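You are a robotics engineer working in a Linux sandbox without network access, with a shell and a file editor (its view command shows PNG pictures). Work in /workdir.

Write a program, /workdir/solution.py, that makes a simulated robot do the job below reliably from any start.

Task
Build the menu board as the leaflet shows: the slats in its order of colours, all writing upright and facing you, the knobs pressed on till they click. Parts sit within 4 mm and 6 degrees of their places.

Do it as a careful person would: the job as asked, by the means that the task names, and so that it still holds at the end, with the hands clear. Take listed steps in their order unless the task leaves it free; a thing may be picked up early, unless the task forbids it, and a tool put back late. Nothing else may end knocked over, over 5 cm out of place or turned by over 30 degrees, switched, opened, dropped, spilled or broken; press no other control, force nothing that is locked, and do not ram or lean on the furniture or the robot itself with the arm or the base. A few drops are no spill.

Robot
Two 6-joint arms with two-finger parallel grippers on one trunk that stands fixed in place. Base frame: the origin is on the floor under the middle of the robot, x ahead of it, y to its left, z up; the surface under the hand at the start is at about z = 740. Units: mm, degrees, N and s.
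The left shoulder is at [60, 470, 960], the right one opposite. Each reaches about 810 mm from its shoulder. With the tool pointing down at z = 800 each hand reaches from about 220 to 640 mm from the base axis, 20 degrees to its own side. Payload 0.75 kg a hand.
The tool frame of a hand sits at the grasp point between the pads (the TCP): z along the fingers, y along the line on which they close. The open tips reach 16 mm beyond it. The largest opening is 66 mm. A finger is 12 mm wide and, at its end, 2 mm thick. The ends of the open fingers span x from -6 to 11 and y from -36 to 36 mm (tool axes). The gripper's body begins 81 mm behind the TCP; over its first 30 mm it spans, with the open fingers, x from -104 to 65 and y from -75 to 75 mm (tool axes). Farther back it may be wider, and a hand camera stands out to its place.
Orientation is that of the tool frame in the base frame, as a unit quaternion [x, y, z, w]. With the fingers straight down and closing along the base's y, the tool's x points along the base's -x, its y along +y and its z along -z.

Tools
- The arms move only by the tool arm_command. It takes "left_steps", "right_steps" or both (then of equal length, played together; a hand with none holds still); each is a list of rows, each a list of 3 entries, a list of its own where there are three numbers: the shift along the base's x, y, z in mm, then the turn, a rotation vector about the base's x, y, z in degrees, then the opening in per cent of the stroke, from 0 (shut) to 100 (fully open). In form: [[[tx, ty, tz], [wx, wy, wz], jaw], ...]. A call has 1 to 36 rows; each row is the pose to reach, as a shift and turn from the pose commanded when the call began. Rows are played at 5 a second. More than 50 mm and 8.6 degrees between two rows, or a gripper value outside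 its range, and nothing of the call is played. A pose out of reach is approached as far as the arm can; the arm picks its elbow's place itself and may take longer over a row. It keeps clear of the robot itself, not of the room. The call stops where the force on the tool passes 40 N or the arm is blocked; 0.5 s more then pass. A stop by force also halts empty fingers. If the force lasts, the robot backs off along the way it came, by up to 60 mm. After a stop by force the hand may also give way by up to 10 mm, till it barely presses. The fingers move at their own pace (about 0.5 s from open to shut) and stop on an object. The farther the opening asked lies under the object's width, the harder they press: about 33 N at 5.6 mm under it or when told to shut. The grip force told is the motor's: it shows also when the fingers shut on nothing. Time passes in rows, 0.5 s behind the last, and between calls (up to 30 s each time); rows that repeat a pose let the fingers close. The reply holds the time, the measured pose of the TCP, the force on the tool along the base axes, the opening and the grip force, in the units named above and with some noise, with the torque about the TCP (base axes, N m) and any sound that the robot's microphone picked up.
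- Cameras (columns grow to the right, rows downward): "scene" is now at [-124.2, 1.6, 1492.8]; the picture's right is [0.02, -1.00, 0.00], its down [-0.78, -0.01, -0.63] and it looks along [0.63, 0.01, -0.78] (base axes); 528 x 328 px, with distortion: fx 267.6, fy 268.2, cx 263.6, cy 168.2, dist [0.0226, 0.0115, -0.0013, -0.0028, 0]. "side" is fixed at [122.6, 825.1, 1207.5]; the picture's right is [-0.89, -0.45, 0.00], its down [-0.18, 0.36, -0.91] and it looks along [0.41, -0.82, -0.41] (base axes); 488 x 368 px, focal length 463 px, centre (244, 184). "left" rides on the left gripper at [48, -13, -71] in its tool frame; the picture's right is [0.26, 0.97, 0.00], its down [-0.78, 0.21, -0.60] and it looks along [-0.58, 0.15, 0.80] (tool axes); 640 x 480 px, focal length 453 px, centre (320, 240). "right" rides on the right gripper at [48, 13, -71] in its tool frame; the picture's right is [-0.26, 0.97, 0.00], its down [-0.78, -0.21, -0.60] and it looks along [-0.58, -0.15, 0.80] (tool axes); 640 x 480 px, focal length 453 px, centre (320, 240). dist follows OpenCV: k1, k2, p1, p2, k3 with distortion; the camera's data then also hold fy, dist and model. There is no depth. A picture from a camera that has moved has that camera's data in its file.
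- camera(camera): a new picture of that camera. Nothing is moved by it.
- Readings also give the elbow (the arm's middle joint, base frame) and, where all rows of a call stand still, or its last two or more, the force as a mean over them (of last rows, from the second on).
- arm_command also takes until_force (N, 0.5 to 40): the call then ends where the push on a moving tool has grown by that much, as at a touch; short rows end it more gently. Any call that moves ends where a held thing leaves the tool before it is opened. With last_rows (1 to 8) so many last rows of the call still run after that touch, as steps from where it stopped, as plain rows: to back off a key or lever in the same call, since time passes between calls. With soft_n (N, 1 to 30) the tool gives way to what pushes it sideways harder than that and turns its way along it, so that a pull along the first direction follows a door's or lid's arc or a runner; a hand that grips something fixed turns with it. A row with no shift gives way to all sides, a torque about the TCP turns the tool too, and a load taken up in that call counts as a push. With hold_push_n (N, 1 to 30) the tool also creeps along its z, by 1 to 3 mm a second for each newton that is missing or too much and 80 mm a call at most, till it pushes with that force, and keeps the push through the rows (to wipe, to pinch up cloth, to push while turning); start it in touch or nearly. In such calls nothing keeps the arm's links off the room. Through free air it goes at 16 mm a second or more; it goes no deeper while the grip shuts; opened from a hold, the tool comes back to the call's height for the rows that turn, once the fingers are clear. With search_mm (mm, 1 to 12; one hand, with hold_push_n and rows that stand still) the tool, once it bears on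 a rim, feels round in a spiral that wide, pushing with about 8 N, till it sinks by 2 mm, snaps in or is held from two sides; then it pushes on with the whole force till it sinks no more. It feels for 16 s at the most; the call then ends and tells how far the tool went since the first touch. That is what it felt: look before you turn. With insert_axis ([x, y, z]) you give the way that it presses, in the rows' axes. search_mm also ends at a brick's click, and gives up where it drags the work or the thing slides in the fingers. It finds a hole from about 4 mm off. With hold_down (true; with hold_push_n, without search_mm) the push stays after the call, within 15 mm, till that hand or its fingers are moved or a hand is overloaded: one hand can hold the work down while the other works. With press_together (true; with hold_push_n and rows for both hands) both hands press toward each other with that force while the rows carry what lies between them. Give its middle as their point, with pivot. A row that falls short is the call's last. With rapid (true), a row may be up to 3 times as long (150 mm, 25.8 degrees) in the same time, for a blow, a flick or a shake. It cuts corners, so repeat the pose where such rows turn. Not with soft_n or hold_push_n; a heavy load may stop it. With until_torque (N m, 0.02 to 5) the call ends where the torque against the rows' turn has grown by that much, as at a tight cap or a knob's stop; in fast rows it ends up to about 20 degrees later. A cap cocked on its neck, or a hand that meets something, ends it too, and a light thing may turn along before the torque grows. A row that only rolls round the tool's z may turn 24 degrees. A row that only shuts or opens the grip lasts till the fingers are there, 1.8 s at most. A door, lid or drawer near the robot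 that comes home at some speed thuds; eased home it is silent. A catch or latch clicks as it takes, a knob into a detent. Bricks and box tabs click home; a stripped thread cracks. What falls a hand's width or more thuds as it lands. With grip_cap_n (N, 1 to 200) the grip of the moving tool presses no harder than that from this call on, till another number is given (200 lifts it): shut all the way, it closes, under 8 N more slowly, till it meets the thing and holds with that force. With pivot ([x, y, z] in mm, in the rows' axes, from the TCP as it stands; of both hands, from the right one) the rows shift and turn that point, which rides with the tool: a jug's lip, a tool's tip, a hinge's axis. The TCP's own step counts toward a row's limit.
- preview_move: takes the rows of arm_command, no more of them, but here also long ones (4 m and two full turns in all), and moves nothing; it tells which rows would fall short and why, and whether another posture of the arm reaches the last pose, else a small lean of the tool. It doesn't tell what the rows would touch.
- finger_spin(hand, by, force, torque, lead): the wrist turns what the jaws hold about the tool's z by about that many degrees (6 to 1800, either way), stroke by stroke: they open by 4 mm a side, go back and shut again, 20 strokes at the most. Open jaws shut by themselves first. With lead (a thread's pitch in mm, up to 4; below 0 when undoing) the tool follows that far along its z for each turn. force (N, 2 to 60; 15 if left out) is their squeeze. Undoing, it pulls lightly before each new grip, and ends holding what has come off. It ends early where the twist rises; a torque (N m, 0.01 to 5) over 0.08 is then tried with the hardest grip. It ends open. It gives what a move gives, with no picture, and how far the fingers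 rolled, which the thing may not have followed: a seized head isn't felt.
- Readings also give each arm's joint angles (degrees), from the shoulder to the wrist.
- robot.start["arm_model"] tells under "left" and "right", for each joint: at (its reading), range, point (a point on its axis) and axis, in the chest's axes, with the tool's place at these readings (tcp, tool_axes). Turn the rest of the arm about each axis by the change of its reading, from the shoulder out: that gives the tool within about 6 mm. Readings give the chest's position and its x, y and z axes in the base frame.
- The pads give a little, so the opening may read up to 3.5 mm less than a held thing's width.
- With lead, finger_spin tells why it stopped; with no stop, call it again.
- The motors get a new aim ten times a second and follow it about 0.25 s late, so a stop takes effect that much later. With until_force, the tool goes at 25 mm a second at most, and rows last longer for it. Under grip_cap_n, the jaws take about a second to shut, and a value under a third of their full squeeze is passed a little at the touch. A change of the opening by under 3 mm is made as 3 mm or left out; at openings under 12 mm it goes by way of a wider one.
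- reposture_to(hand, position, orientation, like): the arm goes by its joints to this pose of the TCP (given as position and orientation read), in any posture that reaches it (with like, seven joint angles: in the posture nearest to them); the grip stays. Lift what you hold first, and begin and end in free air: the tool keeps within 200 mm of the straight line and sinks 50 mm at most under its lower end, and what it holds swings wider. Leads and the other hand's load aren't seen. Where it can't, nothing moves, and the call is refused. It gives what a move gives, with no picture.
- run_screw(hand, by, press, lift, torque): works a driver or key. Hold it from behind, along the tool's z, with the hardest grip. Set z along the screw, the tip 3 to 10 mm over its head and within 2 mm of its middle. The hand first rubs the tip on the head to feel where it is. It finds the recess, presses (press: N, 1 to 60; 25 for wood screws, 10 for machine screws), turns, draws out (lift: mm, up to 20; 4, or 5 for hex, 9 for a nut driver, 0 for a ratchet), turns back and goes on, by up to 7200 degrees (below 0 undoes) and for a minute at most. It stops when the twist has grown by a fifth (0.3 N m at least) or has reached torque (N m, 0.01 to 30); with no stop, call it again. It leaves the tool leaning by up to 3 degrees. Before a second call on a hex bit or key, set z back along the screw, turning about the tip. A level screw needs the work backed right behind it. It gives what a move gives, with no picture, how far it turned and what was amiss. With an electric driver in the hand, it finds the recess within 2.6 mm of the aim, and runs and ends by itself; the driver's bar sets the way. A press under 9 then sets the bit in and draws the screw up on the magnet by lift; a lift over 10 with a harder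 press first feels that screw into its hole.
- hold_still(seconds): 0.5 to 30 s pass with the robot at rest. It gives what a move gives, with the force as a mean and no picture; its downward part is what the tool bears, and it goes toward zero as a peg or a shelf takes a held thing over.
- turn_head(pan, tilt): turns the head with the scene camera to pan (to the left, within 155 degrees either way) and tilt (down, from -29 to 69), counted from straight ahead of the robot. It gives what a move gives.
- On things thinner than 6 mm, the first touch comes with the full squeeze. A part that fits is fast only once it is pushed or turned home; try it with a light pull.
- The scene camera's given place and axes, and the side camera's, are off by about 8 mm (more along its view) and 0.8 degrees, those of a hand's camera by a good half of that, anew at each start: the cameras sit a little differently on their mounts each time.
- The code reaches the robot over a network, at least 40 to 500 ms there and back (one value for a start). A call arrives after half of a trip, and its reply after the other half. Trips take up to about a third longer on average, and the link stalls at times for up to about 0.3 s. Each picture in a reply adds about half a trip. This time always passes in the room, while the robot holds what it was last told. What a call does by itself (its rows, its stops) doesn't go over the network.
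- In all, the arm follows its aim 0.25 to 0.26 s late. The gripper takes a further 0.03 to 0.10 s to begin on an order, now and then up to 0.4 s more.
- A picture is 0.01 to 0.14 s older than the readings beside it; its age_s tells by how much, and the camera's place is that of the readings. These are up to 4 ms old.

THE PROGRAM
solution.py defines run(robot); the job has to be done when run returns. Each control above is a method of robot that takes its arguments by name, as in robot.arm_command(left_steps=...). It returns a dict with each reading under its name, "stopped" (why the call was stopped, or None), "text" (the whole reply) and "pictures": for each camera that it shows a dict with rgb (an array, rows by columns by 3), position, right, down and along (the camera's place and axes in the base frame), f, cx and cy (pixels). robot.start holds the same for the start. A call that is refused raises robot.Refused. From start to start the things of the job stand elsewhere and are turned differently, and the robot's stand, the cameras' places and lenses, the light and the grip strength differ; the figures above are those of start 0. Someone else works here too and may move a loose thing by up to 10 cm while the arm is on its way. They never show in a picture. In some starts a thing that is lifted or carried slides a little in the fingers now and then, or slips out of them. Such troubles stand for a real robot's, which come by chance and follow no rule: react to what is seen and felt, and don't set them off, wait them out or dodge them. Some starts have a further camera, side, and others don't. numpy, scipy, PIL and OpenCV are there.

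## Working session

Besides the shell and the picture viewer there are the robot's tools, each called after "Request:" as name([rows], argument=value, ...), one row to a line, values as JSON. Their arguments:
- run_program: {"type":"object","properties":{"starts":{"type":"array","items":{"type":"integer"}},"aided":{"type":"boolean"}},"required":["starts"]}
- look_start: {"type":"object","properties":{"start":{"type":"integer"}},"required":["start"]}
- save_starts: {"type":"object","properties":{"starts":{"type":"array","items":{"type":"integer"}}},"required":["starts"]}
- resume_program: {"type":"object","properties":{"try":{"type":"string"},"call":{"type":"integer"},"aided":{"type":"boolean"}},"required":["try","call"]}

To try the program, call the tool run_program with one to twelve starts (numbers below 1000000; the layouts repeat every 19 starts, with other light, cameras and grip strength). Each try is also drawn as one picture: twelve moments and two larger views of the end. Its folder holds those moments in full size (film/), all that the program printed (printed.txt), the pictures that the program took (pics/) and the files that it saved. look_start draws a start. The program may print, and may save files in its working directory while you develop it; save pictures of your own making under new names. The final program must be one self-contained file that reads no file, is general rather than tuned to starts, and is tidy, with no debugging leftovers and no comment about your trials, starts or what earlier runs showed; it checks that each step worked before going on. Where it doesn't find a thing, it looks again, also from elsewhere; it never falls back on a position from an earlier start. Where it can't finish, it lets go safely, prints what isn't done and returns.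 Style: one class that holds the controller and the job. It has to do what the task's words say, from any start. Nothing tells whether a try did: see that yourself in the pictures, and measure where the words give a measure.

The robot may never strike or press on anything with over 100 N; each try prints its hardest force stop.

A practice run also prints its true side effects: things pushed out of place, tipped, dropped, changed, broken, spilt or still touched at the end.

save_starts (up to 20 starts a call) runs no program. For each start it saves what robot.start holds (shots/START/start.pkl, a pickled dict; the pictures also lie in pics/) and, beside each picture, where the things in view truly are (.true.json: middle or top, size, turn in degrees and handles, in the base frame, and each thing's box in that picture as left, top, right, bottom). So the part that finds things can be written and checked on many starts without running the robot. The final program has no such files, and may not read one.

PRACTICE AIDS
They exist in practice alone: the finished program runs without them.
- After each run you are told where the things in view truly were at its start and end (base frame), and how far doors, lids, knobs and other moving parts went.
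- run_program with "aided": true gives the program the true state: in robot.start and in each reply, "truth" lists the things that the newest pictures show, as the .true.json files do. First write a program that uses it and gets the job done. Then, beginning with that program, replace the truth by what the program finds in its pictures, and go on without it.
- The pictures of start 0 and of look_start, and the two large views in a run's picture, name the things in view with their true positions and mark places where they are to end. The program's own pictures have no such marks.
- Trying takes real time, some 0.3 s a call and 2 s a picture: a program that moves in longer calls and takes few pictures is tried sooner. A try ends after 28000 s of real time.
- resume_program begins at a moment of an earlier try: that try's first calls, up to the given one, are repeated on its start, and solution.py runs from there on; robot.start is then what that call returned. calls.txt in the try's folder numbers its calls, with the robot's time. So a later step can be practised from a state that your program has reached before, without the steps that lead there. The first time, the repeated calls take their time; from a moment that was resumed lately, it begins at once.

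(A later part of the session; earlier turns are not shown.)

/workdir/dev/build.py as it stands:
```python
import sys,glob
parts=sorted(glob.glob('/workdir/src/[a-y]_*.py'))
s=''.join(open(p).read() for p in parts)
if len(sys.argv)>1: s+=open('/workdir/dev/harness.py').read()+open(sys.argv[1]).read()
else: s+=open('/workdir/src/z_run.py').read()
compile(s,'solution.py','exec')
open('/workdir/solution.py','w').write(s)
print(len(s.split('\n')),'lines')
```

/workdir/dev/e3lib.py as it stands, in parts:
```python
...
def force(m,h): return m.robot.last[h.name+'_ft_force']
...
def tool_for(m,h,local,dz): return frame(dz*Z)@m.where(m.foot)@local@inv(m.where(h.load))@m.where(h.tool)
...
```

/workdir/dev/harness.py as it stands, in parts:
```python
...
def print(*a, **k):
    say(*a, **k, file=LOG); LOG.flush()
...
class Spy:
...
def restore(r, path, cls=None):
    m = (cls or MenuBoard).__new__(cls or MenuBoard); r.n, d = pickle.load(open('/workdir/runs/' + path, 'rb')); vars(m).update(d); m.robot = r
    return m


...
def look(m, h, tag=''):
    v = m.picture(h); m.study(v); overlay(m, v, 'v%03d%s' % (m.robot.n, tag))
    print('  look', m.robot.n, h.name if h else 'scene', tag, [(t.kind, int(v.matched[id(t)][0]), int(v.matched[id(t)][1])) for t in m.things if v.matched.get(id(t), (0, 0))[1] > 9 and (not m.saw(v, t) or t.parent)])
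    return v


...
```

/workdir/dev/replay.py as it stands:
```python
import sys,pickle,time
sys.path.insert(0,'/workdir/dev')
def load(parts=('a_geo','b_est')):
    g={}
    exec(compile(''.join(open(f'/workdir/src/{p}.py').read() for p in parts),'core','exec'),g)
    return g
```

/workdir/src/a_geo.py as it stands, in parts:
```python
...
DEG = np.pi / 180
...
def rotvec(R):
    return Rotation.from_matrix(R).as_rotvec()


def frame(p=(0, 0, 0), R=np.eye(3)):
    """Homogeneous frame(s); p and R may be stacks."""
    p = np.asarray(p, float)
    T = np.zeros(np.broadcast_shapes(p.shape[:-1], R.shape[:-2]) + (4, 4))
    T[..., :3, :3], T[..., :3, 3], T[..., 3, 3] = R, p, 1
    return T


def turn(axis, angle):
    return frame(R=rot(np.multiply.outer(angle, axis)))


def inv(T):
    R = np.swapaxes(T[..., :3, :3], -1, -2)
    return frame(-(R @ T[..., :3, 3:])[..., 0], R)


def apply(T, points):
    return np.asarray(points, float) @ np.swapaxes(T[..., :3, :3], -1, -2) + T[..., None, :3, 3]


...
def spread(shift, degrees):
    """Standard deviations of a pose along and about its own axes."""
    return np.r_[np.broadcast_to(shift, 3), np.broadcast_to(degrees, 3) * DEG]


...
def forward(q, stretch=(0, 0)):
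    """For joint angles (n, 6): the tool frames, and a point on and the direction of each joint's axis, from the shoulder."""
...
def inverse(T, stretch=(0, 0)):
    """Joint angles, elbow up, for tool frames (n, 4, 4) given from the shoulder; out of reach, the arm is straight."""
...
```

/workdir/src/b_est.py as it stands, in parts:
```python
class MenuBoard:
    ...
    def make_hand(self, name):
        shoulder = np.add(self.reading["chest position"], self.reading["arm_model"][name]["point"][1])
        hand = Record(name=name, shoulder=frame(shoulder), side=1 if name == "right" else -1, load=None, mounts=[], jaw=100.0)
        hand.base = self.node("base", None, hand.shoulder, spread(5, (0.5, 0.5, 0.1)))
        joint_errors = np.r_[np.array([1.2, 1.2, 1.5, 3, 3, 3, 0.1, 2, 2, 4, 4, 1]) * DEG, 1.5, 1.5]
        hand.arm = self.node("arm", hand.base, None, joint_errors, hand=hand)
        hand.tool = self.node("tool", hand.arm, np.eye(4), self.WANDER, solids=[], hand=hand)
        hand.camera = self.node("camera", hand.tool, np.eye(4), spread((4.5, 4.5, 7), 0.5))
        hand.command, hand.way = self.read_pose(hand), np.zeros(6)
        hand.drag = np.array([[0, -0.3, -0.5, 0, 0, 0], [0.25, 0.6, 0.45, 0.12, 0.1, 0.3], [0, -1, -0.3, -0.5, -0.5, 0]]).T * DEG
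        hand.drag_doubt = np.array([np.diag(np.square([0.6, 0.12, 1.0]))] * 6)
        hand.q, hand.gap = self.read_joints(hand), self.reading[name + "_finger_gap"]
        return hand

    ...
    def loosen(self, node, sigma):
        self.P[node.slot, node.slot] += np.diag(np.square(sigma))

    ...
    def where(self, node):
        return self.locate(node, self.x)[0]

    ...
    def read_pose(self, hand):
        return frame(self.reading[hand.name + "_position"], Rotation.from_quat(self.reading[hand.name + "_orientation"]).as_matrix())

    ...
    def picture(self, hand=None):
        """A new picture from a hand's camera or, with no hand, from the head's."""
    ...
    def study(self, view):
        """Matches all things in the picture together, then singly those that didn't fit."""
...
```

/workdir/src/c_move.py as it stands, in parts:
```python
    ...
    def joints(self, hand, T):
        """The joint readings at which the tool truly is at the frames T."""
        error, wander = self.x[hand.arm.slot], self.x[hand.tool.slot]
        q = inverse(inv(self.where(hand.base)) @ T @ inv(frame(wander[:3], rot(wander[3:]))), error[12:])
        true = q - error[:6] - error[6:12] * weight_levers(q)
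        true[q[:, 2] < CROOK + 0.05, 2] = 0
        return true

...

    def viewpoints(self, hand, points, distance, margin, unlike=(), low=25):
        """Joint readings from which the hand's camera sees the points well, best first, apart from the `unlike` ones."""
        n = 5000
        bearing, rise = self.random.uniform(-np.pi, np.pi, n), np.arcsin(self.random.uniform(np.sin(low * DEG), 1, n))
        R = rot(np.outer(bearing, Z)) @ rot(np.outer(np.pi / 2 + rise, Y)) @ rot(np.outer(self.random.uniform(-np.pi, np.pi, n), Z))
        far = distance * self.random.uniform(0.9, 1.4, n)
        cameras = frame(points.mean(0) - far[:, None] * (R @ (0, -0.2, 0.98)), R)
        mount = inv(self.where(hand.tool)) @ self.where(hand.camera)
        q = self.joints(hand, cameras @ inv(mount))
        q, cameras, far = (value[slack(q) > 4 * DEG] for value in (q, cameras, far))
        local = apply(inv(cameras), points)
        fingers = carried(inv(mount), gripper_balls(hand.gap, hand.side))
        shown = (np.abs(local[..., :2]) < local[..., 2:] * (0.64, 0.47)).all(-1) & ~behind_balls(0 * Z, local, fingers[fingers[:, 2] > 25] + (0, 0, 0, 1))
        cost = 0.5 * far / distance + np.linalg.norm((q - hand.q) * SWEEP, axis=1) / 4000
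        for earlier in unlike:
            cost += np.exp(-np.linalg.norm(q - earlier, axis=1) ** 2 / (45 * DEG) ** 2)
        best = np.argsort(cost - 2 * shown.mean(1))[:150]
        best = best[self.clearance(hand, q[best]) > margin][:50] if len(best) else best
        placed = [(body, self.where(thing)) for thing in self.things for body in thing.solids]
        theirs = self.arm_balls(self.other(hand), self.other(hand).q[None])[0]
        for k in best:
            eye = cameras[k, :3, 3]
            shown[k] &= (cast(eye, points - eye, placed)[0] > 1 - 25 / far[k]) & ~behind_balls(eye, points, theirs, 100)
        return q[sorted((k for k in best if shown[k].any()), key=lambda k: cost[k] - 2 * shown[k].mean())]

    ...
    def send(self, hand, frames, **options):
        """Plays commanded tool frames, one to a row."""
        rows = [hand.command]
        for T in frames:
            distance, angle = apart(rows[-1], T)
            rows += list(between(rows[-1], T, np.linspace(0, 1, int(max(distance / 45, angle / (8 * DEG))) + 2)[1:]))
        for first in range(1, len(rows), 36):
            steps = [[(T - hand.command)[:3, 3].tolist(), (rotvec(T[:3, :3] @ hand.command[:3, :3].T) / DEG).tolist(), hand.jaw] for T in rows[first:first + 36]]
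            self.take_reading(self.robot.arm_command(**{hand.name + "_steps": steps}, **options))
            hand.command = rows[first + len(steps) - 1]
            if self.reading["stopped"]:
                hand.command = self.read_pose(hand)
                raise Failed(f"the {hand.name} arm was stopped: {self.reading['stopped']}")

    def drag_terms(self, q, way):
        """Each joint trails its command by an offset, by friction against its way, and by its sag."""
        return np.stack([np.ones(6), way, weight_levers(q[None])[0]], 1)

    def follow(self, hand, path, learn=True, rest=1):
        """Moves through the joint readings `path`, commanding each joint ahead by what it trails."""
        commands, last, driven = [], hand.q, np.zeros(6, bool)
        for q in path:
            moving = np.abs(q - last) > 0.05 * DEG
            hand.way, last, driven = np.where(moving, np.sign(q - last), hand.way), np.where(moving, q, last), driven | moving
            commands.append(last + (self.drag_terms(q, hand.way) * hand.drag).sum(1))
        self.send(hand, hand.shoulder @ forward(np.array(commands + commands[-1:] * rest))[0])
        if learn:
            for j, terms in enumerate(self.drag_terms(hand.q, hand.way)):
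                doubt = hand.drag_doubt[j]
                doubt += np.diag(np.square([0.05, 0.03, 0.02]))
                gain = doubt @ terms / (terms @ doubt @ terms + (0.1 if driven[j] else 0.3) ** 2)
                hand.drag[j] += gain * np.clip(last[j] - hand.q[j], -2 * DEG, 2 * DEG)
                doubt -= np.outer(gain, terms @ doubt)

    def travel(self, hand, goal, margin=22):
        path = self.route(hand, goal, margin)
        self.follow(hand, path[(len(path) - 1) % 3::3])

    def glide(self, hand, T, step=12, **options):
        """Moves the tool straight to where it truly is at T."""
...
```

Request:
resume_program(try="009_start14", call=51)

```text
start 14: the program ran to its end; ended at 155 s after 16 calls; force stops 0; side effects: menu post1 is still touched; picture: runs/011_start14/film.png
truly, at the start (base frame, mm): menu board foot middle [442.0, -4.0, 755.0], turned -95.0 degrees; grooved post middle [274.0, -356.0, 839.0], turned -88.0 degrees; grooved post middle [354.0, -352.0, 839.0], turned -88.0 degrees; grooved post middle [434.0, -349.0, 839.0], turned -88.0 degrees; dish slat middle [377.0, 276.0, 761.0], turned -73.0 degrees; dish slat middle [263.0, 241.0, 761.0], turned -73.0 degrees; dish slat middle [435.0, 293.0, 761.0], turned -73.0 degrees; dish slat middle [320.0, 258.0, 761.0], turned -73.0 degrees; price slat middle [380.0, -242.0, 761.0], turned -82.0 degrees; price slat middle [499.0, -226.0, 761.0], turned -82.0 degrees; price slat middle [321.0, -250.0, 761.0], turned -82.0 degrees; price slat middle [440.0, -234.0, 761.0], turned -82.0 degrees; top rail middle [238.0, -58.0, 753.0], turned 80.0 degrees; post knob middle [379.0, -456.0, 753.0], turned -68.0 degrees; post knob middle [345.0, -103.0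, 753.0], turned -130.0 degrees; post knob middle [289.0, -486.0, 753.0], turned -34.0 degrees
truly, at the end (base frame, mm): menu board foot middle [442.0, -4.0, 755.0], turned -95.0 degrees; grooved post middle [272.0, -356.0, 839.0], turned -87.0 degrees; grooved post middle [441.0, -52.0, 888.0], turned -95.0 degrees; grooved post middle [432.0, -349.0, 839.0], turned -87.0 degrees; dish slat middle [377.0, 276.0, 761.0], turned -73.0 degrees; dish slat middle [263.0, 241.0, 761.0], turned -73.0 degrees; dish slat middle [435.0, 293.0, 761.0], turned -73.0 degrees; dish slat middle [320.0, 258.0, 761.0], turned -73.0 degrees; price slat middle [380.0, -242.0, 761.0], turned -82.0 degrees; price slat middle [499.0, -226.0, 761.0], turned -82.0 degrees; price slat middle [321.0, -250.0, 761.0], turned -82.0 degrees; price slat middle [440.0, -234.0, 761.0], turned -82.0 degrees; top rail middle [238.0, -58.0, 753.0], turned 80.0 degrees; post knob middle [379.0, -456.0, 753.0], turned -68.0 degrees; post knob middle [345.0, -103.0, 753.0], turned -130.0 degrees; post knob middle [289.0, -486.0, 753.0], turned -34.0 degrees
```

```bash
cd /workdir; d=$(ls -d runs/* | tail -1); cut -c1-250 $d/log.txt
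```

```text
still 140.6 [440.1, -58.0, 915.2] [0.721, 0.69, 0.057, -0.033] [46.0, 40.4, 0.0, 56.7, 3.6, 76.3, 137.9] [ 46.049  40.199  56.929   3.614  76.208 137.909]
still 141.7 [440.1, -58.0, 915.0] [0.721, 0.69, 0.057, -0.033] [46.0, 40.4, 0.0, 56.7, 3.6, 76.3, 137.9] [ 46.049  40.205  56.956   3.614  76.175 137.907]
still 142.8 [440.2, -58.1, 914.9] [0.721, 0.69, 0.056, -0.032] [46.0, 40.4, 0.0, 56.7, 3.6, 76.3, 137.9] [ 46.074  40.312  56.768   3.496  76.371 137.962]
still 143.9 [440.2, -58.1, 914.8] [0.721, 0.69, 0.056, -0.032] [46.0, 40.4, 0.0, 56.7, 3.6, 76.3, 137.9] [ 46.074  40.316  56.781   3.496  76.355 137.961]
[452.1 -20.8 991.3] [-0.148 -0.464 -0.873] [ 0.954 -0.298 -0.003] ['stopped', 'text', 'taken', 'pictures']
[452.2 -20.8 991.2] [-0.148 -0.464 -0.873] [ 0.954 -0.298 -0.003] 
[452.2 -20.9 991.1] [-0.148 -0.465 -0.873] [ 0.954 -0.298 -0.003] 
moved 147.2 [441.2, -58.0, 919.8] [0.723, 0.688, 0.056, -0.032] [46.0, 40.4, 0.0, 55.6, 3.5, 77.3, 138.3] [ 46.012  40.357  55.746   3.47   77.341 138.287]
still 148.4 [441.7, -57.8, 920.0] [0.723, 0.687, 0.057, -0.032] [46.0, 40.4, 0.0, 55.6, 3.4, 77.2, 138.3] [ 45.991  40.371  55.69    3.466  77.262 138.349]
still 149.5 [441.7, -57.8, 920.1] [0.723, 0.687, 0.057, -0.032] [46.0, 40.4, 0.0, 55.6, 3.4, 77.2, 138.3] [ 45.991  40.368  55.676   3.466  77.279 138.35 ]
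still 150.7 [441.8, -58.0, 920.3] [0.723, 0.687, 0.057, -0.032] [46.0, 40.4, 0.0, 55.6, 3.4, 77.2, 138.3] [ 45.969  40.343  55.684   3.468  77.299 138.329]
still 151.8 [441.9, -58.0, 920.4] [0.723, 0.687, 0.057, -0.032] [46.0, 40.4, 0.0, 55.6, 3.4, 77.2, 138.3] [ 45.961  40.359  55.636   3.468  77.331 138.323]
[454.  -20.7 997.4] [-0.149 -0.462 -0.874] [ 0.952 -0.306 -0.   ] 
[454.  -20.7 997.5] [-0.149 -0.462 -0.874] [ 0.952 -0.306  0.   ] 
[454.  -20.7 997.5] [-0.149 -0.462 -0.874] [ 0.952 -0.306  0.   ] 
moved 155.1 [441.7, -58.8, 924.7] [0.724, 0.687, 0.055, -0.032] [45.9, 40.4, 0.0, 54.8, 3.4, 78.3, 138.4] [ 45.916  40.266  54.96    3.464  78.331 138.41 ]
```

```bash
cd /workdir; cat > dev/e6.py <<'EOF'
exec(open('/workdir/dev/e3lib.py').read())
def run(robot):
    r=Spy(robot);m=restore(r,'009_start14/ck_over.pkl');h=m.right;t=h.load
    L=frame((45,0,88))
    if (inv(m.where(m.foot))@m.where(t))[0,0]<0: L=L@turn(Z,np.pi)
    rng=np.random.default_rng(1);log=[]
    for i in range(8):
        off=rng.uniform(-2.2,2.2,2);l=frame((*off,0))@L
        for dz in(70,55,45,40,36,33,30):
            T=tool_for(m,h,l,dz);m.glide(h,T);log.append((i,dz,h.command,h.q,h.way,m.joints(h,T[None])[0],{k:v for k,v in r.last.items() if k!='pictures'}))
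    pickle.dump(log,open('log.pkl','wb'))
EOF
python3 dev/build.py dev/e6.py; cat > dev/t14.py <<'EOF'
import pickle,numpy as np,sys,glob
sys.path.insert(0,'dev')
from replay import load
g=load();globals().update(g)
np.set_printoptions(precision=2,suppress=True,linewidth=200)
log=pickle.load(open(sorted(glob.glob('runs/*/log.pkl'))[-1],'rb'))
S=frame((60.3,-469.8,960))
last=None
for i,dz,C,q,way,goal,rd in log[:35]:
    c=inverse(inv(S)@C[None])[0];j=np.delete(rd['right_joint angles'],2)*DEG
    if last is not None: print(i,dz,'dcmd',(c-last[0])/DEG,'dj',(j-last[1])/DEG,'lag',(c-j)/DEG,'ik-j',((q-j)/DEG)[[1,2,4]])
    last=c,j
EOF
```

```text
874 lines
```

Request:
resume_program(try="009_start14", call=51)

```text
start 14: the program ran to its end; ended at 221 s after 56 calls; force stops 0; side effects: menu post1 is still touched; picture: runs/012_start14/film.png
truly, at the start (base frame, mm): menu board foot middle [442.0, -4.0, 755.0], turned -95.0 degrees; grooved post middle [274.0, -356.0, 839.0], turned -88.0 degrees; grooved post middle [354.0, -352.0, 839.0], turned -88.0 degrees; grooved post middle [434.0, -349.0, 839.0], turned -88.0 degrees; dish slat middle [377.0, 276.0, 761.0], turned -73.0 degrees; dish slat middle [263.0, 241.0, 761.0], turned -73.0 degrees; dish slat middle [435.0, 293.0, 761.0], turned -73.0 degrees; dish slat middle [320.0, 258.0, 761.0], turned -73.0 degrees; price slat middle [380.0, -242.0, 761.0], turned -82.0 degrees; price slat middle [499.0, -226.0, 761.0], turned -82.0 degrees; price slat middle [321.0, -250.0, 761.0], turned -82.0 degrees; price slat middle [440.0, -234.0, 761.0], turned -82.0 degrees; top rail middle [238.0, -58.0, 753.0], turned 80.0 degrees; post knob middle [379.0, -456.0, 753.0], turned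 -68.0 degrees; post knob middle [345.0, -103.0, 753.0], turned -130.0 degrees; post knob middle [289.0, -486.0, 753.0], turned -34.0 degrees
truly, at the end (base frame, mm): menu board foot middle [442.0, -4.0, 755.0], turned -95.0 degrees; grooved post middle [272.0, -356.0, 839.0], turned -87.0 degrees; grooved post middle [439.0, -47.0, 873.0], turned -95.0 degrees; grooved post middle [432.0, -349.0, 839.0], turned -87.0 degrees; dish slat middle [377.0, 276.0, 761.0], turned -73.0 degrees; dish slat middle [263.0, 241.0, 761.0], turned -73.0 degrees; dish slat middle [435.0, 293.0, 761.0], turned -73.0 degrees; dish slat middle [320.0, 258.0, 761.0], turned -73.0 degrees; price slat middle [380.0, -242.0, 761.0], turned -82.0 degrees; price slat middle [499.0, -226.0, 761.0], turned -82.0 degrees; price slat middle [321.0, -250.0, 761.0], turned -82.0 degrees; price slat middle [440.0, -234.0, 761.0], turned -82.0 degrees; top rail middle [238.0, -58.0, 753.0], turned 80.0 degrees; post knob middle [379.0, -456.0, 753.0], turned -68.0 degrees; post knob middle [345.0, -103.0, 753.0], turned -130.0 degrees; post knob middle [289.0, -486.0, 753.0], turned -34.0 degrees
```

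```bash
cd /workdir; python3 dev/t14.py
```

```text
0 55 dcmd [ 0.05 -0.72  3.31 -0.48 -2.76 -1.37] dj [ 0.1 -0.1  3.   0.1 -3.  -0.8] lag [ 0.29 -1.62 -0.06 -0.29 -0.11 -0.19] ik-j [-0.18  0.24 -0.04]
0 45 dcmd [ 0.05  0.93  1.4  -0.05 -1.71  0.88] dj [ 0.   0.4  1.2 -0.3 -1.4  0.4] lag [ 0.33 -1.09  0.14 -0.03 -0.41  0.29] ik-j [-0.13  0.2  -0.02]
0 40 dcmd [-0.01 -0.6   0.78  0.57 -0.98 -1.  ] dj [ 0.   0.   1.1  0.2 -1.4 -0.5] lag [ 0.32 -1.69 -0.18  0.34  0.   -0.21] ik-j [-0.16  0.2  -0.02]
0 36 dcmd [ 0.03  0.73  0.44  0.   -0.56  0.65] dj [ 0.   0.   0.2  0.2 -0.6  0. ] lag [ 0.35 -0.96  0.06  0.14  0.05  0.44] ik-j [-0.16  0.17  0.05]
0 33 dcmd [-0.01  0.13  0.46 -0.41 -0.44 -0.03] dj [ 0.   0.   0.3 -0.1 -0.1  0. ] lag [ 0.34 -0.83  0.22 -0.17 -0.29  0.42] ik-j [-0.14  0.1   0.02]
0 30 dcmd [ 0.01  0.17  0.52  0.44 -0.6  -0.73] dj [ 0.   0.1  1.   0.  -1.1  0. ] lag [ 0.35 -0.76 -0.26  0.28  0.21 -0.31] ik-j [-0.1   0.08  0.  ]
1 70 dcmd [ 0.1  -1.21 -7.34 -0.62  7.16  1.64] dj [ 0.2  0.1 -7.1 -0.4  7.6  1.1] lag [ 0.25 -2.07 -0.5   0.06 -0.23  0.23] ik-j [-0.02  0.06  0.01]
1 55 dcmd [-0.66 -0.21  3.06  0.45 -2.55 -1.05] dj [-0.2 -0.1  2.4  0.5 -2.6 -0.4] lag [-0.21 -2.18  0.16  0.   -0.17 -0.42] ik-j [-0.05  0.1   0.07]
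1 45 dcmd [ 0.63  0.06  1.66 -0.29 -1.85 -0.27] dj [ 0.  -0.1  1.8  0.  -1.9 -0.6] lag [ 0.43 -2.03  0.03 -0.28 -0.12 -0.09] ik-j [-0.1   0.25 -0.04]
1 40 dcmd [ 0.04  1.28  0.65 -0.05 -0.83  0.61] dj [ 0.1  0.   1.  -0.3 -1.2  0. ] lag [ 0.37 -0.74 -0.33 -0.04  0.25  0.52] ik-j [-0.07  0.14  0.01]
1 36 dcmd [-0.01  0.22  0.4   0.29 -0.51 -0.02] dj [ 0.   0.2  0.3  0.3 -0.2  0. ] lag [ 0.36 -0.72 -0.22 -0.05 -0.06  0.5 ] ik-j [-0.11  0.11  0.01]
1 33 dcmd [ 0.01  0.15  0.38 -0.21 -0.54 -0.05] dj [ 0.   0.3  0.3 -0.2 -0.1  0. ] lag [ 0.37 -0.87 -0.14 -0.06 -0.51  0.45] ik-j [-0.15  0.21 -0.09]
1 30 dcmd [-0.02  0.03  0.37 -0.   -0.67 -0.73] dj [ 0.   0.   0.8 -0.1 -1.5  0.1] lag [ 0.35 -0.84 -0.57  0.04  0.32 -0.38] ik-j [-0.09  0.11 -0.04]
2 70 dcmd [ 0.15 -2.59 -5.51 -0.12  6.45  1.53] dj [ 0.  -1.2 -5.1 -0.1  6.5  0.4] lag [ 0.5  -2.23 -0.98  0.02  0.28  0.76] ik-j [-0.14  0.17  0.08]
2 55 dcmd [ 0.08  0.05  2.74  0.17 -2.43 -0.09] dj [ 0.2 -0.1  1.5  0.1 -1.7  0. ] lag [ 0.38 -2.08  0.26  0.09 -0.45  0.67] ik-j [-0.13  0.15 -0.08]
2 45 dcmd [-0.66  1.55  1.84  0.13 -1.96 -1.09] dj [-0.1  0.3  1.8  0.1 -2.  -0.4] lag [-0.17 -0.82  0.31  0.12 -0.41 -0.03] ik-j [-0.1   0.27 -0.09]
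2 40 dcmd [-0.01  0.13  0.81 -0.2  -0.92  0.77] dj [ 0.   0.   1.   0.1 -1.1  0.3] lag [-0.18 -0.69  0.12 -0.18 -0.23  0.44] ik-j [-0.03  0.1  -0.01]
2 36 dcmd [ 0.62  0.16  0.59 -0.04 -0.66 -0.82] dj [ 0.1  0.3  0.4 -0.1 -0.4  0. ] lag [ 0.34 -0.83  0.31 -0.13 -0.49 -0.37] ik-j [-0.12  0.14 -0.03]
2 33 dcmd [ 0.    0.09  0.49 -0.01 -0.59 -0.18] dj [ 0.   0.   0.8  0.  -1.  -0.6] lag [ 0.35 -0.74  0.   -0.14 -0.09  0.04] ik-j [-0.08  0.03  0.14]
2 30 dcmd [ 0.02  0.12  0.35  0.03 -0.44  0.77] dj [ 0.   0.2  0.3 -0.2 -0.4  0.5] lag [ 0.37 -0.83  0.05  0.09 -0.13  0.31] ik-j [ 0.02 -0.11  0.19]
3 70 dcmd [-0.78 -2.74 -6.02  0.08  6.77  0.49] dj [-0.1 -1.3 -5.3  0.   6.9  0.2] lag [-0.32 -2.27 -0.67  0.17 -0.26  0.59] ik-j [-0.09  0.12 -0.  ]
3 55 dcmd [-0.1   1.48  3.43  0.18 -2.98 -0.84] dj [-0.1 -0.1  3.   0.2 -3.2 -0.1] lag [-0.32 -0.69 -0.24  0.15 -0.04 -0.15] ik-j [-0.15  0.2  -0.07]
3 45 dcmd [-0.01  0.35  1.22  0.01 -1.53 -0.2 ] dj [-0.1  0.1  1.3  0.  -1.6 -0.2] lag [-0.23 -0.44 -0.32  0.16  0.03 -0.15] ik-j [-0.04  0.05  0.07]
3 40 dcmd [ 0.7   0.26  0.61  0.02 -0.79 -0.11] dj [ 0.2  0.4  0.6 -0.1 -0.8  0. ] lag [ 0.26 -0.57 -0.31  0.29  0.04 -0.26] ik-j [-0.03  0.04  0.1 ]
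3 36 dcmd [-0.67  0.12  0.5   0.06 -0.65 -0.12] dj [ 0.   0.1  0.5  0.  -0.7 -0.2] lag [-0.41 -0.55 -0.31  0.35  0.1  -0.17] ik-j [-0.17  0.21 -0.06]
3 33 dcmd [-0.03  0.17  0.3   0.1  -0.38 -0.08] dj [-0.1  0.1  0.4  0.1 -0.5 -0.1] lag [-0.34 -0.48 -0.41  0.35  0.21 -0.16] ik-j [-0.13  0.06  0.05]
3 30 dcmd [-0.    0.16  0.35  0.09 -0.43 -0.07] dj [-0.1  0.2  0.4  0.4 -0.4 -0.2] lag [-0.25 -0.52 -0.46  0.04  0.19 -0.03] ik-j [-0.07  0.05  0.03]
4 70 dcmd [ 0.83 -2.57 -6.47 -0.65  6.67  1.75] dj [ 0.2 -0.9 -5.9 -0.4  6.9  1.2] lag [ 0.39 -2.19 -1.04 -0.21 -0.05  0.52] ik-j [-0.11  0.09  0.01]
4 55 dcmd [ 0.1   1.79  3.   -0.08 -2.52 -0.9 ] dj [ 0.1  0.1  2.  -0.1 -2.2  0. ] lag [ 0.39 -0.5  -0.04 -0.19 -0.36 -0.38] ik-j [ 0.03 -0.04  0.1 ]
4 45 dcmd [-0.01  0.19  1.73  0.47 -2.   -0.37] dj [ 0.1  0.1  2.1  0.1 -2.4 -0.5] lag [ 0.28 -0.41 -0.41  0.17  0.03 -0.25] ik-j [-0.05  0.06  0.06]
4 40 dcmd [ 0.03  0.2   0.59 -0.   -0.76 -0.13] dj [ 0.   0.3  0.4  0.  -0.7  0. ] lag [ 0.31 -0.51 -0.22  0.17 -0.03 -0.38] ik-j [-0.15  0.16  0.06]
4 36 dcmd [ 0.03  0.16  0.52  0.01 -0.65 -0.14] dj [ 0.   0.2  0.6  0.  -0.7 -0.1] lag [ 0.33 -0.55 -0.3   0.18  0.02 -0.42] ik-j [-0.11  0.11 -0.02]
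4 33 dcmd [ 0.01  0.08  0.37  0.02 -0.42 -0.07] dj [ 0.   0.1  0.1  0.  -0.3  0. ] lag [ 0.34 -0.57 -0.03  0.2  -0.11 -0.49] ik-j [-0.14  0.2  -0.09]
4 30 dcmd [-0.73  0.11  0.45  0.06 -0.48 -0.09] dj [-0.2  0.4  0.5  0.1 -0.2 -0.7] lag [-0.18 -0.86 -0.09  0.15 -0.38  0.12] ik-j [-0.12  0.15 -0.06]
```

```bash
cd /workdir; python3 - <<'EOF'
s=open('src/c_move.py').read()
s=s.replace('''        self.send(hand, hand.shoulder @ forward(np.array(commands + commands[-1:] * rest))[0])
''','''        before, end = ([inverse(inv(hand.shoulder) @ hand.command[None])[0]] + commands)[-2:]
        commands[-1:] = [end + (before - end) * share ** 2.5 for share in np.linspace(1, 0, ease + 1)[1:]]
        self.send(hand, hand.shoulder @ forward(np.array(commands))[0])
''').replace("def follow(self, hand, path, learn=True, rest=1):","def follow(self, hand, path, learn=True, ease=3):")
open('src/c_move.py','w').write(s)
EOF
cat > dev/e6.py <<'EOF'
exec(open('/workdir/dev/e3lib.py').read())
def run(robot):
    r=Spy(robot);m=restore(r,'009_start14/ck_over.pkl');h=m.right;t=h.load
    L=frame((45,0,88))
    if (inv(m.where(m.foot))@m.where(t))[0,0]<0: L=L@turn(Z,np.pi)
    def tip(dz=0): return (inv(m.where(m.foot)@frame((45,0,15)))@m.where(t)@frame(-93*Z))[:3,3]
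    rng=np.random.default_rng(1);log=[]
    for ease in(5,10,16):
      E=[]
      for i in range(5):
        off=rng.uniform(-2.2,2.2,2);l=frame((*off,0))@L;E.append([])
        for dz in(70,55,45,40,36,33,30):
            T=tool_for(m,h,l,dz);m.glide(h,T,ease=ease);log.append((i,dz,h.command,h.q,h.way,m.joints(h,T[None])[0],{k:v for k,v in r.last.items() if k!='pictures'}))
            E[-1].append(tip()-(*off,dz-20))
      print(ease,'rms by step\n',np.sqrt((np.array(E)**2).mean(0)).T)
    pickle.dump(log,open('log.pkl','wb'))
EOF
python3 dev/build.py dev/e6.py; sed -i 's/log\[:35\]/log[49:70]/' dev/t14.py
```

```text
881 lines
```

Request:
resume_program(try="009_start14", call=51)

```text
start 14: the program ran to its end; ended at 468 s after 105 calls; force stops 0; side effects: menu post1 is still touched; picture: runs/013_start14/film.png
truly, at the start (base frame, mm): menu board foot middle [442.0, -4.0, 755.0], turned -95.0 degrees; grooved post middle [274.0, -356.0, 839.0], turned -88.0 degrees; grooved post middle [354.0, -352.0, 839.0], turned -88.0 degrees; grooved post middle [434.0, -349.0, 839.0], turned -88.0 degrees; dish slat middle [377.0, 276.0, 761.0], turned -73.0 degrees; dish slat middle [263.0, 241.0, 761.0], turned -73.0 degrees; dish slat middle [435.0, 293.0, 761.0], turned -73.0 degrees; dish slat middle [320.0, 258.0, 761.0], turned -73.0 degrees; price slat middle [380.0, -242.0, 761.0], turned -82.0 degrees; price slat middle [499.0, -226.0, 761.0], turned -82.0 degrees; price slat middle [321.0, -250.0, 761.0], turned -82.0 degrees; price slat middle [440.0, -234.0, 761.0], turned -82.0 degrees; top rail middle [238.0, -58.0, 753.0], turned 80.0 degrees; post knob middle [379.0, -456.0, 753.0], turned -68.0 degrees; post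 knob middle [345.0, -103.0, 753.0], turned -130.0 degrees; post knob middle [289.0, -486.0, 753.0], turned -34.0 degrees
truly, at the end (base frame, mm): menu board foot middle [442.0, -4.0, 755.0], turned -95.0 degrees; grooved post middle [272.0, -356.0, 839.0], turned -87.0 degrees; grooved post middle [441.0, -47.0, 872.0], turned -95.0 degrees; grooved post middle [432.0, -349.0, 839.0], turned -87.0 degrees; dish slat middle [377.0, 276.0, 761.0], turned -73.0 degrees; dish slat middle [263.0, 241.0, 761.0], turned -73.0 degrees; dish slat middle [435.0, 293.0, 761.0], turned -73.0 degrees; dish slat middle [320.0, 258.0, 761.0], turned -73.0 degrees; price slat middle [380.0, -242.0, 761.0], turned -82.0 degrees; price slat middle [499.0, -226.0, 761.0], turned -82.0 degrees; price slat middle [321.0, -250.0, 761.0], turned -82.0 degrees; price slat middle [440.0, -234.0, 761.0], turned -82.0 degrees; top rail middle [238.0, -58.0, 753.0], turned 80.0 degrees; post knob middle [379.0, -456.0, 753.0], turned -68.0 degrees; post knob middle [345.0, -103.0, 753.0], turned -130.0 degrees; post knob middle [289.0, -486.0, 753.0], turned -34.0 degrees
```

```bash
cd /workdir; d=$(ls -d runs/* | tail -1); cut -c1-250 $d/log.txt;python3 dev/t14.py | cut -c1-140
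```

```text
5 rms by step
 [[1.24 0.75 1.12 0.42 1.53 0.46 0.93]
 [0.43 0.75 1.19 0.68 0.88 0.47 0.55]
 [4.33 1.31 1.26 0.69 1.76 2.   1.  ]]
10 rms by step
 [[1.15 1.19 0.8  0.95 0.89 1.14 0.9 ]
 [0.99 1.22 1.04 0.56 0.41 1.72 1.36]
 [1.71 3.32 1.47 0.85 1.05 1.76 0.89]]
16 rms by step
 [[1.16 0.88 0.57 0.8  1.77 0.74 0.66]
 [0.94 1.28 0.56 0.61 1.21 0.77 1.08]
 [2.09 1.52 1.64 0.8  1.45 1.1  0.69]]
2 55 dcmd [ 0.09  0.02  3.29 -0.11 -2.89 -1.02] dj [ 0.1 -0.5  3.2 -0.2 -3.3 -0.5] lag [ 0.41 -2.13  0.08 -0.14 -0.1  -0.14] ik-j [-0.07  0.
2 45 dcmd [-0.02  1.89  1.47 -0.02 -1.67  0.53] dj [ 0.2  0.7  1.2 -0.2 -1.4  0. ] lag [ 0.19 -0.93  0.35  0.04 -0.37  0.39] ik-j [-0.19  0.
2 40 dcmd [-0.58  0.14  0.71  0.36 -0.77 -0.66] dj [-0.1  0.2  0.6  0.4 -0.7 -0.2] lag [-0.29 -0.99  0.46 -0.   -0.44 -0.07] ik-j [-0.09  0.
2 36 dcmd [-0.01  0.08  0.68 -0.23 -0.8   0.52] dj [-0.1  0.1  1.  -0.2 -0.9  0. ] lag [-0.19 -1.01  0.14 -0.03 -0.34  0.45] ik-j [-0.21  0.
2 33 dcmd [ 0.63  0.07  0.26 -0.   -0.42 -0.6 ] dj [ 0.1  0.   0.3 -0.1 -0.6  0.1] lag [ 0.33 -0.95  0.1   0.07 -0.16 -0.25] ik-j [-0.08  0.
2 30 dcmd [-0.01  0.08  0.33  0.13 -0.39 -0.18] dj [ 0.   0.1  0.4  0.  -0.4 -0.3] lag [ 0.32 -0.97  0.03  0.2  -0.15 -0.13] ik-j [-0.11  0.
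3 70 dcmd [ 0.03 -2.18 -6.7  -0.26  6.89  1.53] dj [ 0.1 -0.8 -5.9 -0.1  6.7  1. ] lag [ 0.25 -2.34 -0.78  0.04  0.03  0.4 ] ik-j [-0.06 -0.
3 55 dcmd [-0.56  1.6   2.89  0.21 -2.58 -0.86] dj [ 0.   0.2  2.1  0.1 -2.5 -0.4] lag [-0.31 -0.94  0.02  0.15 -0.04 -0.06] ik-j [-0.04  0.
3 45 dcmd [-0.07  0.19  1.51  0.1  -1.68 -0.14] dj [-0.1  0.   1.6  0.  -1.8 -0.2] lag [-0.27 -0.75 -0.08  0.25  0.08 -0.  ] ik-j [-0.08  0.
3 40 dcmd [-0.02  0.24  0.63  0.   -0.74 -0.06] dj [ 0.   0.5  0.2  0.1 -0.1  0. ] lag [-0.29 -1.01  0.36  0.15 -0.56 -0.06] ik-j [-0.03  0.
3 36 dcmd [ 0.68 -1.39  0.73  0.03 -0.89 -0.04] dj [ 0.   0.   0.9  0.1 -1.2 -0.1] lag [ 0.38 -2.4   0.18  0.08 -0.24 -0.  ] ik-j [-0.12  0.
3 33 dcmd [ 0.01  1.52  0.39 -0.13 -0.46 -0.1 ] dj [ 0.1  0.   0.8  0.  -0.4  0. ] lag [ 0.29 -0.88 -0.23 -0.05 -0.31 -0.11] ik-j [-0.08  0.
3 30 dcmd [ 0.02  0.14  0.23 -0.06 -0.51 -0.15] dj [ 0.   0.3  0.   0.  -0.3  0. ] lag [ 0.31 -1.03 -0.   -0.1  -0.52 -0.25] ik-j [-0.04 -0.
4 70 dcmd [-0.63 -2.51 -6.37 -0.17  6.8   1.3 ] dj [ 0.  -0.9 -6.4 -0.3  6.8  0.4] lag [-0.32 -2.64  0.03  0.02 -0.52  0.65] ik-j [-0.    0.
4 55 dcmd [-0.06  0.02  3.21  0.28 -2.96 -0.88] dj [-0.1 -0.2  2.3  0.1 -2.6  0.1] lag [-0.27 -2.42  0.94  0.2  -0.88 -0.33] ik-j [-0.12  0.
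4 45 dcmd [-0.02  1.77  2.    0.06 -1.93 -0.31] dj [ 0.   0.3  2.8  0.2 -2.4 -0.2] lag [-0.29 -0.95  0.14  0.06 -0.41 -0.44] ik-j [-0.04 -0.
4 40 dcmd [ 0.67  0.14  0.56 -0.14 -0.73 -0.14] dj [ 0.   0.1  0.4  0.  -0.7 -0.4] lag [ 0.39 -0.91  0.3  -0.08 -0.45 -0.17] ik-j [-0.02  0.
4 36 dcmd [ 0.05  0.13  0.49 -0.05 -0.6   0.8 ] dj [ 0.   0.   0.9  0.  -1.1  0. ] lag [ 0.44 -0.78 -0.11 -0.13  0.05  0.62] ik-j [-0.02  0.
4 33 dcmd [-0.02  0.17 -0.13 -0.04 -0.4   0.03] dj [ 0.1  0.4  0.   0.  -0.4  0. ] lag [ 0.32 -1.01 -0.24 -0.17  0.05  0.65] ik-j [-0.11  0.
4 30 dcmd [ 0.05  0.04  0.66 -0.02 -0.16 -0.93] dj [ 0.1  0.   0.4 -0.1  0.   0. ] lag [ 0.27 -0.97  0.02 -0.09 -0.11 -0.29] ik-j [-0.11  0.
```

```bash
cd /workdir; cat > dev/e6.py <<'EOF'
exec(open('/workdir/dev/e3lib.py').read())
def run(robot):
    r=Spy(robot);m=restore(r,'009_start14/ck_over.pkl');h=m.right;t=h.load
    m.send(h,[frame(80*Z)@h.command]);m.send(h,[frame(-15*Z)@h.command])
    for i in range(45):
        m.send(h,[frame(-1*Z)@h.command])
        c=inverse(inv(h.shoulder)@h.command[None])[0];j=np.delete(r.last['right_joint angles'],2)*DEG;T=m.read_pose(h)
        print(i,j[[1,2,4]]/DEG,(c-j)/DEG,(T-h.command)[:3,3],rotvec(T[:3,:3]@h.command[:3,:3].T)/DEG)
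EOF
python3 dev/build.py dev/e6.py
```

```text
873 lines
```

Request:
resume_program(try="009_start14", call=51)

```text
start 14: the program ran to its end; ended at 193 s after 47 calls; force stops 0; side effects: menu post1 is still touched; picture: runs/014_start14/film.png
truly, at the start (base frame, mm): menu board foot middle [442.0, -4.0, 755.0], turned -95.0 degrees; grooved post middle [274.0, -356.0, 839.0], turned -88.0 degrees; grooved post middle [354.0, -352.0, 839.0], turned -88.0 degrees; grooved post middle [434.0, -349.0, 839.0], turned -88.0 degrees; dish slat middle [377.0, 276.0, 761.0], turned -73.0 degrees; dish slat middle [263.0, 241.0, 761.0], turned -73.0 degrees; dish slat middle [435.0, 293.0, 761.0], turned -73.0 degrees; dish slat middle [320.0, 258.0, 761.0], turned -73.0 degrees; price slat middle [380.0, -242.0, 761.0], turned -82.0 degrees; price slat middle [499.0, -226.0, 761.0], turned -82.0 degrees; price slat middle [321.0, -250.0, 761.0], turned -82.0 degrees; price slat middle [440.0, -234.0, 761.0], turned -82.0 degrees; top rail middle [238.0, -58.0, 753.0], turned 80.0 degrees; post knob middle [379.0, -456.0, 753.0], turned -68.0 degrees; post knob middle [345.0, -103.0, 753.0], turned -130.0 degrees; post knob middle [289.0, -486.0, 753.0], turned -34.0 degrees
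truly, at the end (base frame, mm): menu board foot middle [442.0, -4.0, 755.0], turned -95.0 degrees; grooved post middle [272.0, -356.0, 839.0], turned -87.0 degrees; grooved post middle [441.0, -52.0, 896.0], turned -95.0 degrees; grooved post middle [432.0, -349.0, 839.0], turned -87.0 degrees; dish slat middle [377.0, 276.0, 761.0], turned -73.0 degrees; dish slat middle [263.0, 241.0, 761.0], turned -73.0 degrees; dish slat middle [435.0, 293.0, 761.0], turned -73.0 degrees; dish slat middle [320.0, 258.0, 761.0], turned -73.0 degrees; price slat middle [380.0, -242.0, 761.0], turned -82.0 degrees; price slat middle [499.0, -226.0, 761.0], turned -82.0 degrees; price slat middle [321.0, -250.0, 761.0], turned -82.0 degrees; price slat middle [440.0, -234.0, 761.0], turned -82.0 degrees; top rail middle [238.0, -58.0, 753.0], turned 80.0 degrees; post knob middle [379.0, -456.0, 753.0], turned -68.0 degrees; post knob middle [345.0, -103.0, 753.0], turned -130.0 degrees; post knob middle [289.0, -486.0, 753.0], turned -34.0 degrees
```

```bash
cd /workdir; d=$(ls -d runs/* | tail -1); cut -c1-250 $d/log.txt
```

```text
0 [40.8 44.4 88.4] [-0.11 -1.22 -0.37 -0.19  0.15  0.14] [ -1.63   0.87 -13.6 ] [-1.    1.14  0.25]
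1 [40.8 44.5 88.3] [-0.11 -1.26 -0.21 -0.19  0.03  0.13] [ -1.53   0.87 -12.7 ] [-0.91  1.07  0.16]
2 [40.7 44.7 88.1] [-0.11 -1.19 -0.16 -0.19  0.01  0.12] [ -1.43   0.87 -12.7 ] [-0.91  1.07  0.16]
3 [40.7 44.9 87.9] [-0.11 -1.23 -0.1  -0.19 -0.01  0.1 ] [ -1.33   0.77 -12.6 ] [-0.99  1.15  0.16]
4 [40.7 45.2 87.7] [-0.11 -1.26 -0.15 -0.19 -0.03  0.09] [ -1.33   0.67 -13.1 ] [-0.99  1.15  0.16]
5 [40.7 45.5 87.4] [-0.11 -1.29 -0.2  -0.19  0.05  0.08] [ -1.33   0.67 -13.8 ] [-0.99  1.15  0.16]
6 [40.7 45.7 87.2] [-0.11 -1.32 -0.16 -0.19  0.04  0.06] [ -1.23   0.67 -13.8 ] [-0.99  1.16  0.  ]
7 [40.7 45.8 87. ] [-0.11 -1.35 -0.01 -0.19  0.02  0.05] [ -1.03   0.77 -13.3 ] [-0.99  1.16  0.  ]
8 [40.7 45.9 86.9] [-0.11 -1.38  0.13 -0.19 -0.09  0.04] [ -0.83   0.87 -12.6 ] [-0.91  1.08 -0.  ]
9 [40.7 46.1 86.7] [-0.11 -1.41  0.16 -0.19 -0.1   0.03] [ -0.63   0.87 -12.6 ] [-0.91  1.08 -0.  ]
10 [40.7 46.6 86.4] [-0.11 -1.43 -0.1  -0.09 -0.01  0.01] [ -1.13   0.27 -14.3 ] [-1.08  1.08  0.08]
11 [40.6 46.9 86.2] [-0.11 -1.35 -0.17 -0.08 -0.02  0.  ] [ -1.23   0.27 -14.4 ] [-1.07  1.24  0.01]
12 [40.6 47.2 86. ] [-0.11 -1.38 -0.24 -0.08 -0.03 -0.01] [ -1.33  -0.13 -14.9 ] [-1.23  1.25  0.  ]
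13 [40.6 47.3 85.8] [-0.11 -1.4  -0.11 -0.08 -0.04 -0.02] [ -0.93   0.17 -14.  ] [-1.07  1.08 -0.01]
14 [40.6 47.3 85.8] [-0.11 -1.42  0.12 -0.08 -0.24 -0.04] [ -0.93   0.07 -13.1 ] [-1.07  1.08 -0.01]
15 [40.6 47.7 85.4] [-0.11 -1.43 -0.06 -0.08 -0.05 -0.05] [ -1.13   0.07 -14.1 ] [-1.07  1.24  0.01]
16 [40.6 47.7 85.3] [-0.01 -1.45  0.16 -0.08 -0.15 -0.06] [ -0.93   0.17 -13.2 ] [-1.07  1.08 -0.01]
17 [40.6 48.2 84.9] [-0.01 -1.47 -0.12 -0.08  0.04 -0.07] [ -1.13   0.07 -14.5 ] [-1.07  1.08 -0.01]
18 [40.6 48.5 84.7] [-0.01 -1.48 -0.2  -0.08  0.04 -0.08] [ -1.13  -0.13 -15.2 ] [-1.06  1.25 -0.16]
19 [40.6 48.5 84.7] [-0.01 -1.5   0.02 -0.08 -0.16 -0.1 ] [ -1.13  -0.23 -14.3 ] [-1.15  1.17 -0.16]
20 [40.5 49.2 84.2] [-0.01 -1.41 -0.47 -0.08  0.14 -0.11] [ -1.63  -0.73 -16.5 ] [-1.31  1.34 -0.16]
21 [40.5 49.3 84. ] [-0.01 -1.42 -0.36 -0.07  0.14 -0.12] [ -1.53  -0.63 -16.  ] [-1.14  1.34 -0.15]
22 [40.5 49.4 83.9] [-0.01 -1.43 -0.25 -0.07  0.04 -0.13] [ -1.03  -0.43 -15.3 ] [-1.06  1.25 -0.16]
23 [40.5 49.5 83.7] [-0.01 -1.44 -0.14 -0.07  0.04 -0.14] [ -0.83  -0.23 -14.6 ] [-1.07  1.09 -0.17]
24 [40.5 49.5 83.7] [-0.01 -1.45  0.06 -0.07 -0.15 -0.16] [ -0.83  -0.33 -13.7 ] [-1.07  1.09 -0.17]
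25 [40.5 49.9 83.3] [-0.01 -1.45 -0.14 -0.07  0.05 -0.17] [ -1.13  -0.23 -14.6 ] [-1.07  1.09 -0.17]
26 [40.5 50.1 83.1] [-0.01 -1.46 -0.13 -0.07  0.05 -0.18] [ -1.03  -0.23 -14.1 ] [-1.07  1.09 -0.17]
27 [40.4 50.4 82.9] [-0.01 -1.36 -0.23 -0.07  0.06 -0.19] [ -1.23  -0.63 -14.4 ] [-1.06  1.25 -0.16]
28 [40.4 50.7 82.7] [-0.01 -1.37 -0.34 -0.07  0.07 -0.2 ] [ -1.33  -0.83 -15.2 ] [-1.23  1.26 -0.16]
29 [40.4 50.8 82.6] [-0.01 -1.37 -0.24 -0.06 -0.03 -0.22] [ -1.23  -0.73 -14.4 ] [-1.23  1.26 -0.16]
30 [40.4 50.9 82.4] [-0.01 -1.37 -0.15 -0.06 -0.02 -0.23] [ -1.23  -0.83 -14.4 ] [-1.06  1.25 -0.16]
31 [40.4 51.3 82.1] [-0.01 -1.37 -0.36 -0.06  0.09 -0.24] [ -1.63  -1.03 -15.2 ] [-1.23  1.26 -0.16]
32 [40.4 51.3 82. ] [-0.01 -1.37 -0.16 -0.06  0.   -0.25] [ -1.23  -0.63 -14.2 ] [-1.07  1.09 -0.17]
33 [40.4 51.8 81.6] [-0.01 -1.37 -0.48 -0.06  0.21 -0.26] [ -1.23  -0.93 -15.4 ] [-1.07  1.26 -0.23]
34 [40.4 51.8 81.6] [-0.01 -1.37 -0.29 -0.06  0.02 -0.27] [ -1.23  -0.93 -14.6 ] [-1.07  1.26 -0.23]
35 [40.4 51.8 81.6] [-0.01 -1.36 -0.1  -0.05 -0.17 -0.18] [ -1.23  -0.93 -13.5 ] [-1.07  1.26 -0.23]
36 [40.3 52.2 81.1] [-0.01 -1.26 -0.32 -0.05  0.15 -0.2 ] [ -1.03  -0.73 -14.4 ] [-1.06  1.1  -0.33]
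37 [40.3 52.4 81. ] [-0.01 -1.26 -0.34 -0.05  0.06 -0.21] [ -1.43  -1.03 -14.  ] [-1.06  1.1  -0.33]
38 [40.3 52.4 80.9] [-0.01 -1.25 -0.16 -0.05 -0.03 -0.22] [ -1.23  -0.73 -13.  ] [-0.98  1.18 -0.32]
39 [40.3 52.4 80.9] [-0.01 -1.24  0.02 -0.05 -0.21 -0.23] [ -1.23  -0.73 -12.1 ] [-0.98  1.18 -0.32]
40 [40.3 53.  80.4] [-0.01 -1.23 -0.4  -0.05  0.1  -0.24] [ -1.63  -1.43 -13.9 ] [-1.06  1.1  -0.33]
41 [40.3 53.  80.3] [-0.01 -1.23 -0.23 -0.04  0.02 -0.25] [ -1.33  -1.13 -12.9 ] [-0.98  1.18 -0.32]
42 [40.3 53.  80.3] [-0.01 -1.22 -0.05 -0.04 -0.16 -0.26] [ -1.33  -1.23 -12.  ] [-0.98  1.18 -0.32]
43 [40.3 53.2 80. ] [-0.01 -1.21 -0.08 -0.04 -0.05 -0.28] [ -1.33  -0.93 -12.  ] [-0.98  1.02 -0.33]
44 [40.3 53.5 79.8] [-0.01 -1.19 -0.21 -0.04 -0.03 -0.29] [ -1.23  -1.13 -12.9 ] [-0.98  1.18 -0.32]
```

```bash
cd /workdir; python3 - <<'EOF'
s=open('src/c_move.py').read()
a=s.index("    def follow(self");b=s.index("    def travel(self")
s=s[:a]+'''    def follow(self, hand, path, learn=True):
        """Moves through the joint readings `path`, commanding each joint ahead by what it trails. Idle joints are left to stick."""
        commands, last, way = [], hand.q, np.zeros(6)
        for q in path:
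            moving = np.abs(q - last) > np.array([0.04, 0.1, 0.1, 0.08, 0.1, 0.25]) * DEG
            way, last = np.where(moving, np.sign(q - last), way), np.where(moving, q, last)
            commands.append(last + (self.drag_terms(q, way) * hand.drag).sum(1))
        self.send(hand, hand.shoulder @ forward(np.array(commands + commands[-1:]))[0])
        for j, terms in enumerate(self.drag_terms(hand.q, way) if learn else ()):
            doubt = hand.drag_doubt[j]
            doubt += np.diag(np.square([0.04, 0.02, 0.02]))
            gain = doubt @ terms / (terms @ doubt @ terms + (0.13 if way[j] else 0.4) ** 2)
            hand.drag[j] += gain * np.clip(last[j] - hand.q[j], -2 * DEG, 2 * DEG)
            doubt -= np.outer(gain, terms @ doubt)

'''+s[b:]
s=s.replace("def viewpoints(self, hand, points, distance, margin, unlike=(), low=25):","def viewpoints(self, hand, points, distance, margin, unlike=(), low=25, across=0 * Z):")
s=s.replace("        for earlier in unlike:","        cost += 2 * (cameras[:, :3, 2] @ across) ** 2\n        for earlier in unlike:")
open('src/c_move.py','w').write(s)
s=open('src/b_est.py').read()
s=s.replace("hand.command, hand.way = self.read_pose(hand), np.zeros(6)","hand.command = self.read_pose(hand)")
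open('src/b_est.py','w').write(s)
EOF
cat > dev/e5.py <<'EOF'
exec(open('/workdir/dev/e3lib.py').read())
def run(robot):
    r=Spy(robot);m=restore(r,'009_start14/ck_over.pkl');h=m.right;t=h.load
    L=frame((45,0,88))
    if (inv(m.where(m.foot))@m.where(t))[0,0]<0: L=L@turn(Z,np.pi)
    def tip(dz=0): return (inv(m.where(m.foot)@frame((45,0,15)))@m.where(t)@frame(-93*Z))[:3,3]
    m.loosen(t,spread(.5,.5));m.loosen(m.foot,spread((1,1,0),(0,0,.2)))
    for d in(170,220,280):
        Q=m.viewpoints(m.left,apply(m.where(t),[(0,0,-93),(0,0,-60),(0,0,-20),(0,0,-118),(20,20,-100),(-20,-20,-100)]),d,20,(),8,m.where(m.foot)[:3,0])
        if len(Q): m.travel(m.left,Q[0]);look(m,m.left,'viewer');print(d,m.x[t.slot]/spread(1,1),m.doubt(t,m.foot));break
    rng=np.random.default_rng(1);log=[]
    for i in range(20):
        off=rng.uniform(-1,1,2)*(i>7);l=frame((*off,0))@L
        m.glide(h,tool_for(m,h,l,30))
        m.loosen(t,spread(.2,.5));m.loosen(m.foot,spread((.3,.3,0),(0,0,.1)));m.study(m.picture(h));m.study(m.picture(m.left));E=[]
        for k in range(8):
            m.glide(h,tool_for(m,h,l,max(23.5,26-k)));E.append(np.linalg.norm(tip()[:2]-off).round(1))
            if E[-1]<.5: break
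        a=tip();f0=force(m,h)[2];m.glide(h,frame(-(a[2]+4.5)*Z)@m.where(h.tool),learn=False,step=2.5);c=tip()
        print(i,off,np.array(E),'|',a,c,'dF %.1f'%(force(m,h)[2]-f0),'IN' if c[2]<-2 else '',m.x[t.slot][3:]/DEG,m.x[m.foot.slot][:2])
        m.glide(h,frame(20*Z)@m.where(h.tool),learn=False,step=6)
EOF
python3 dev/build.py dev/e5.py
```

```text
884 lines
```

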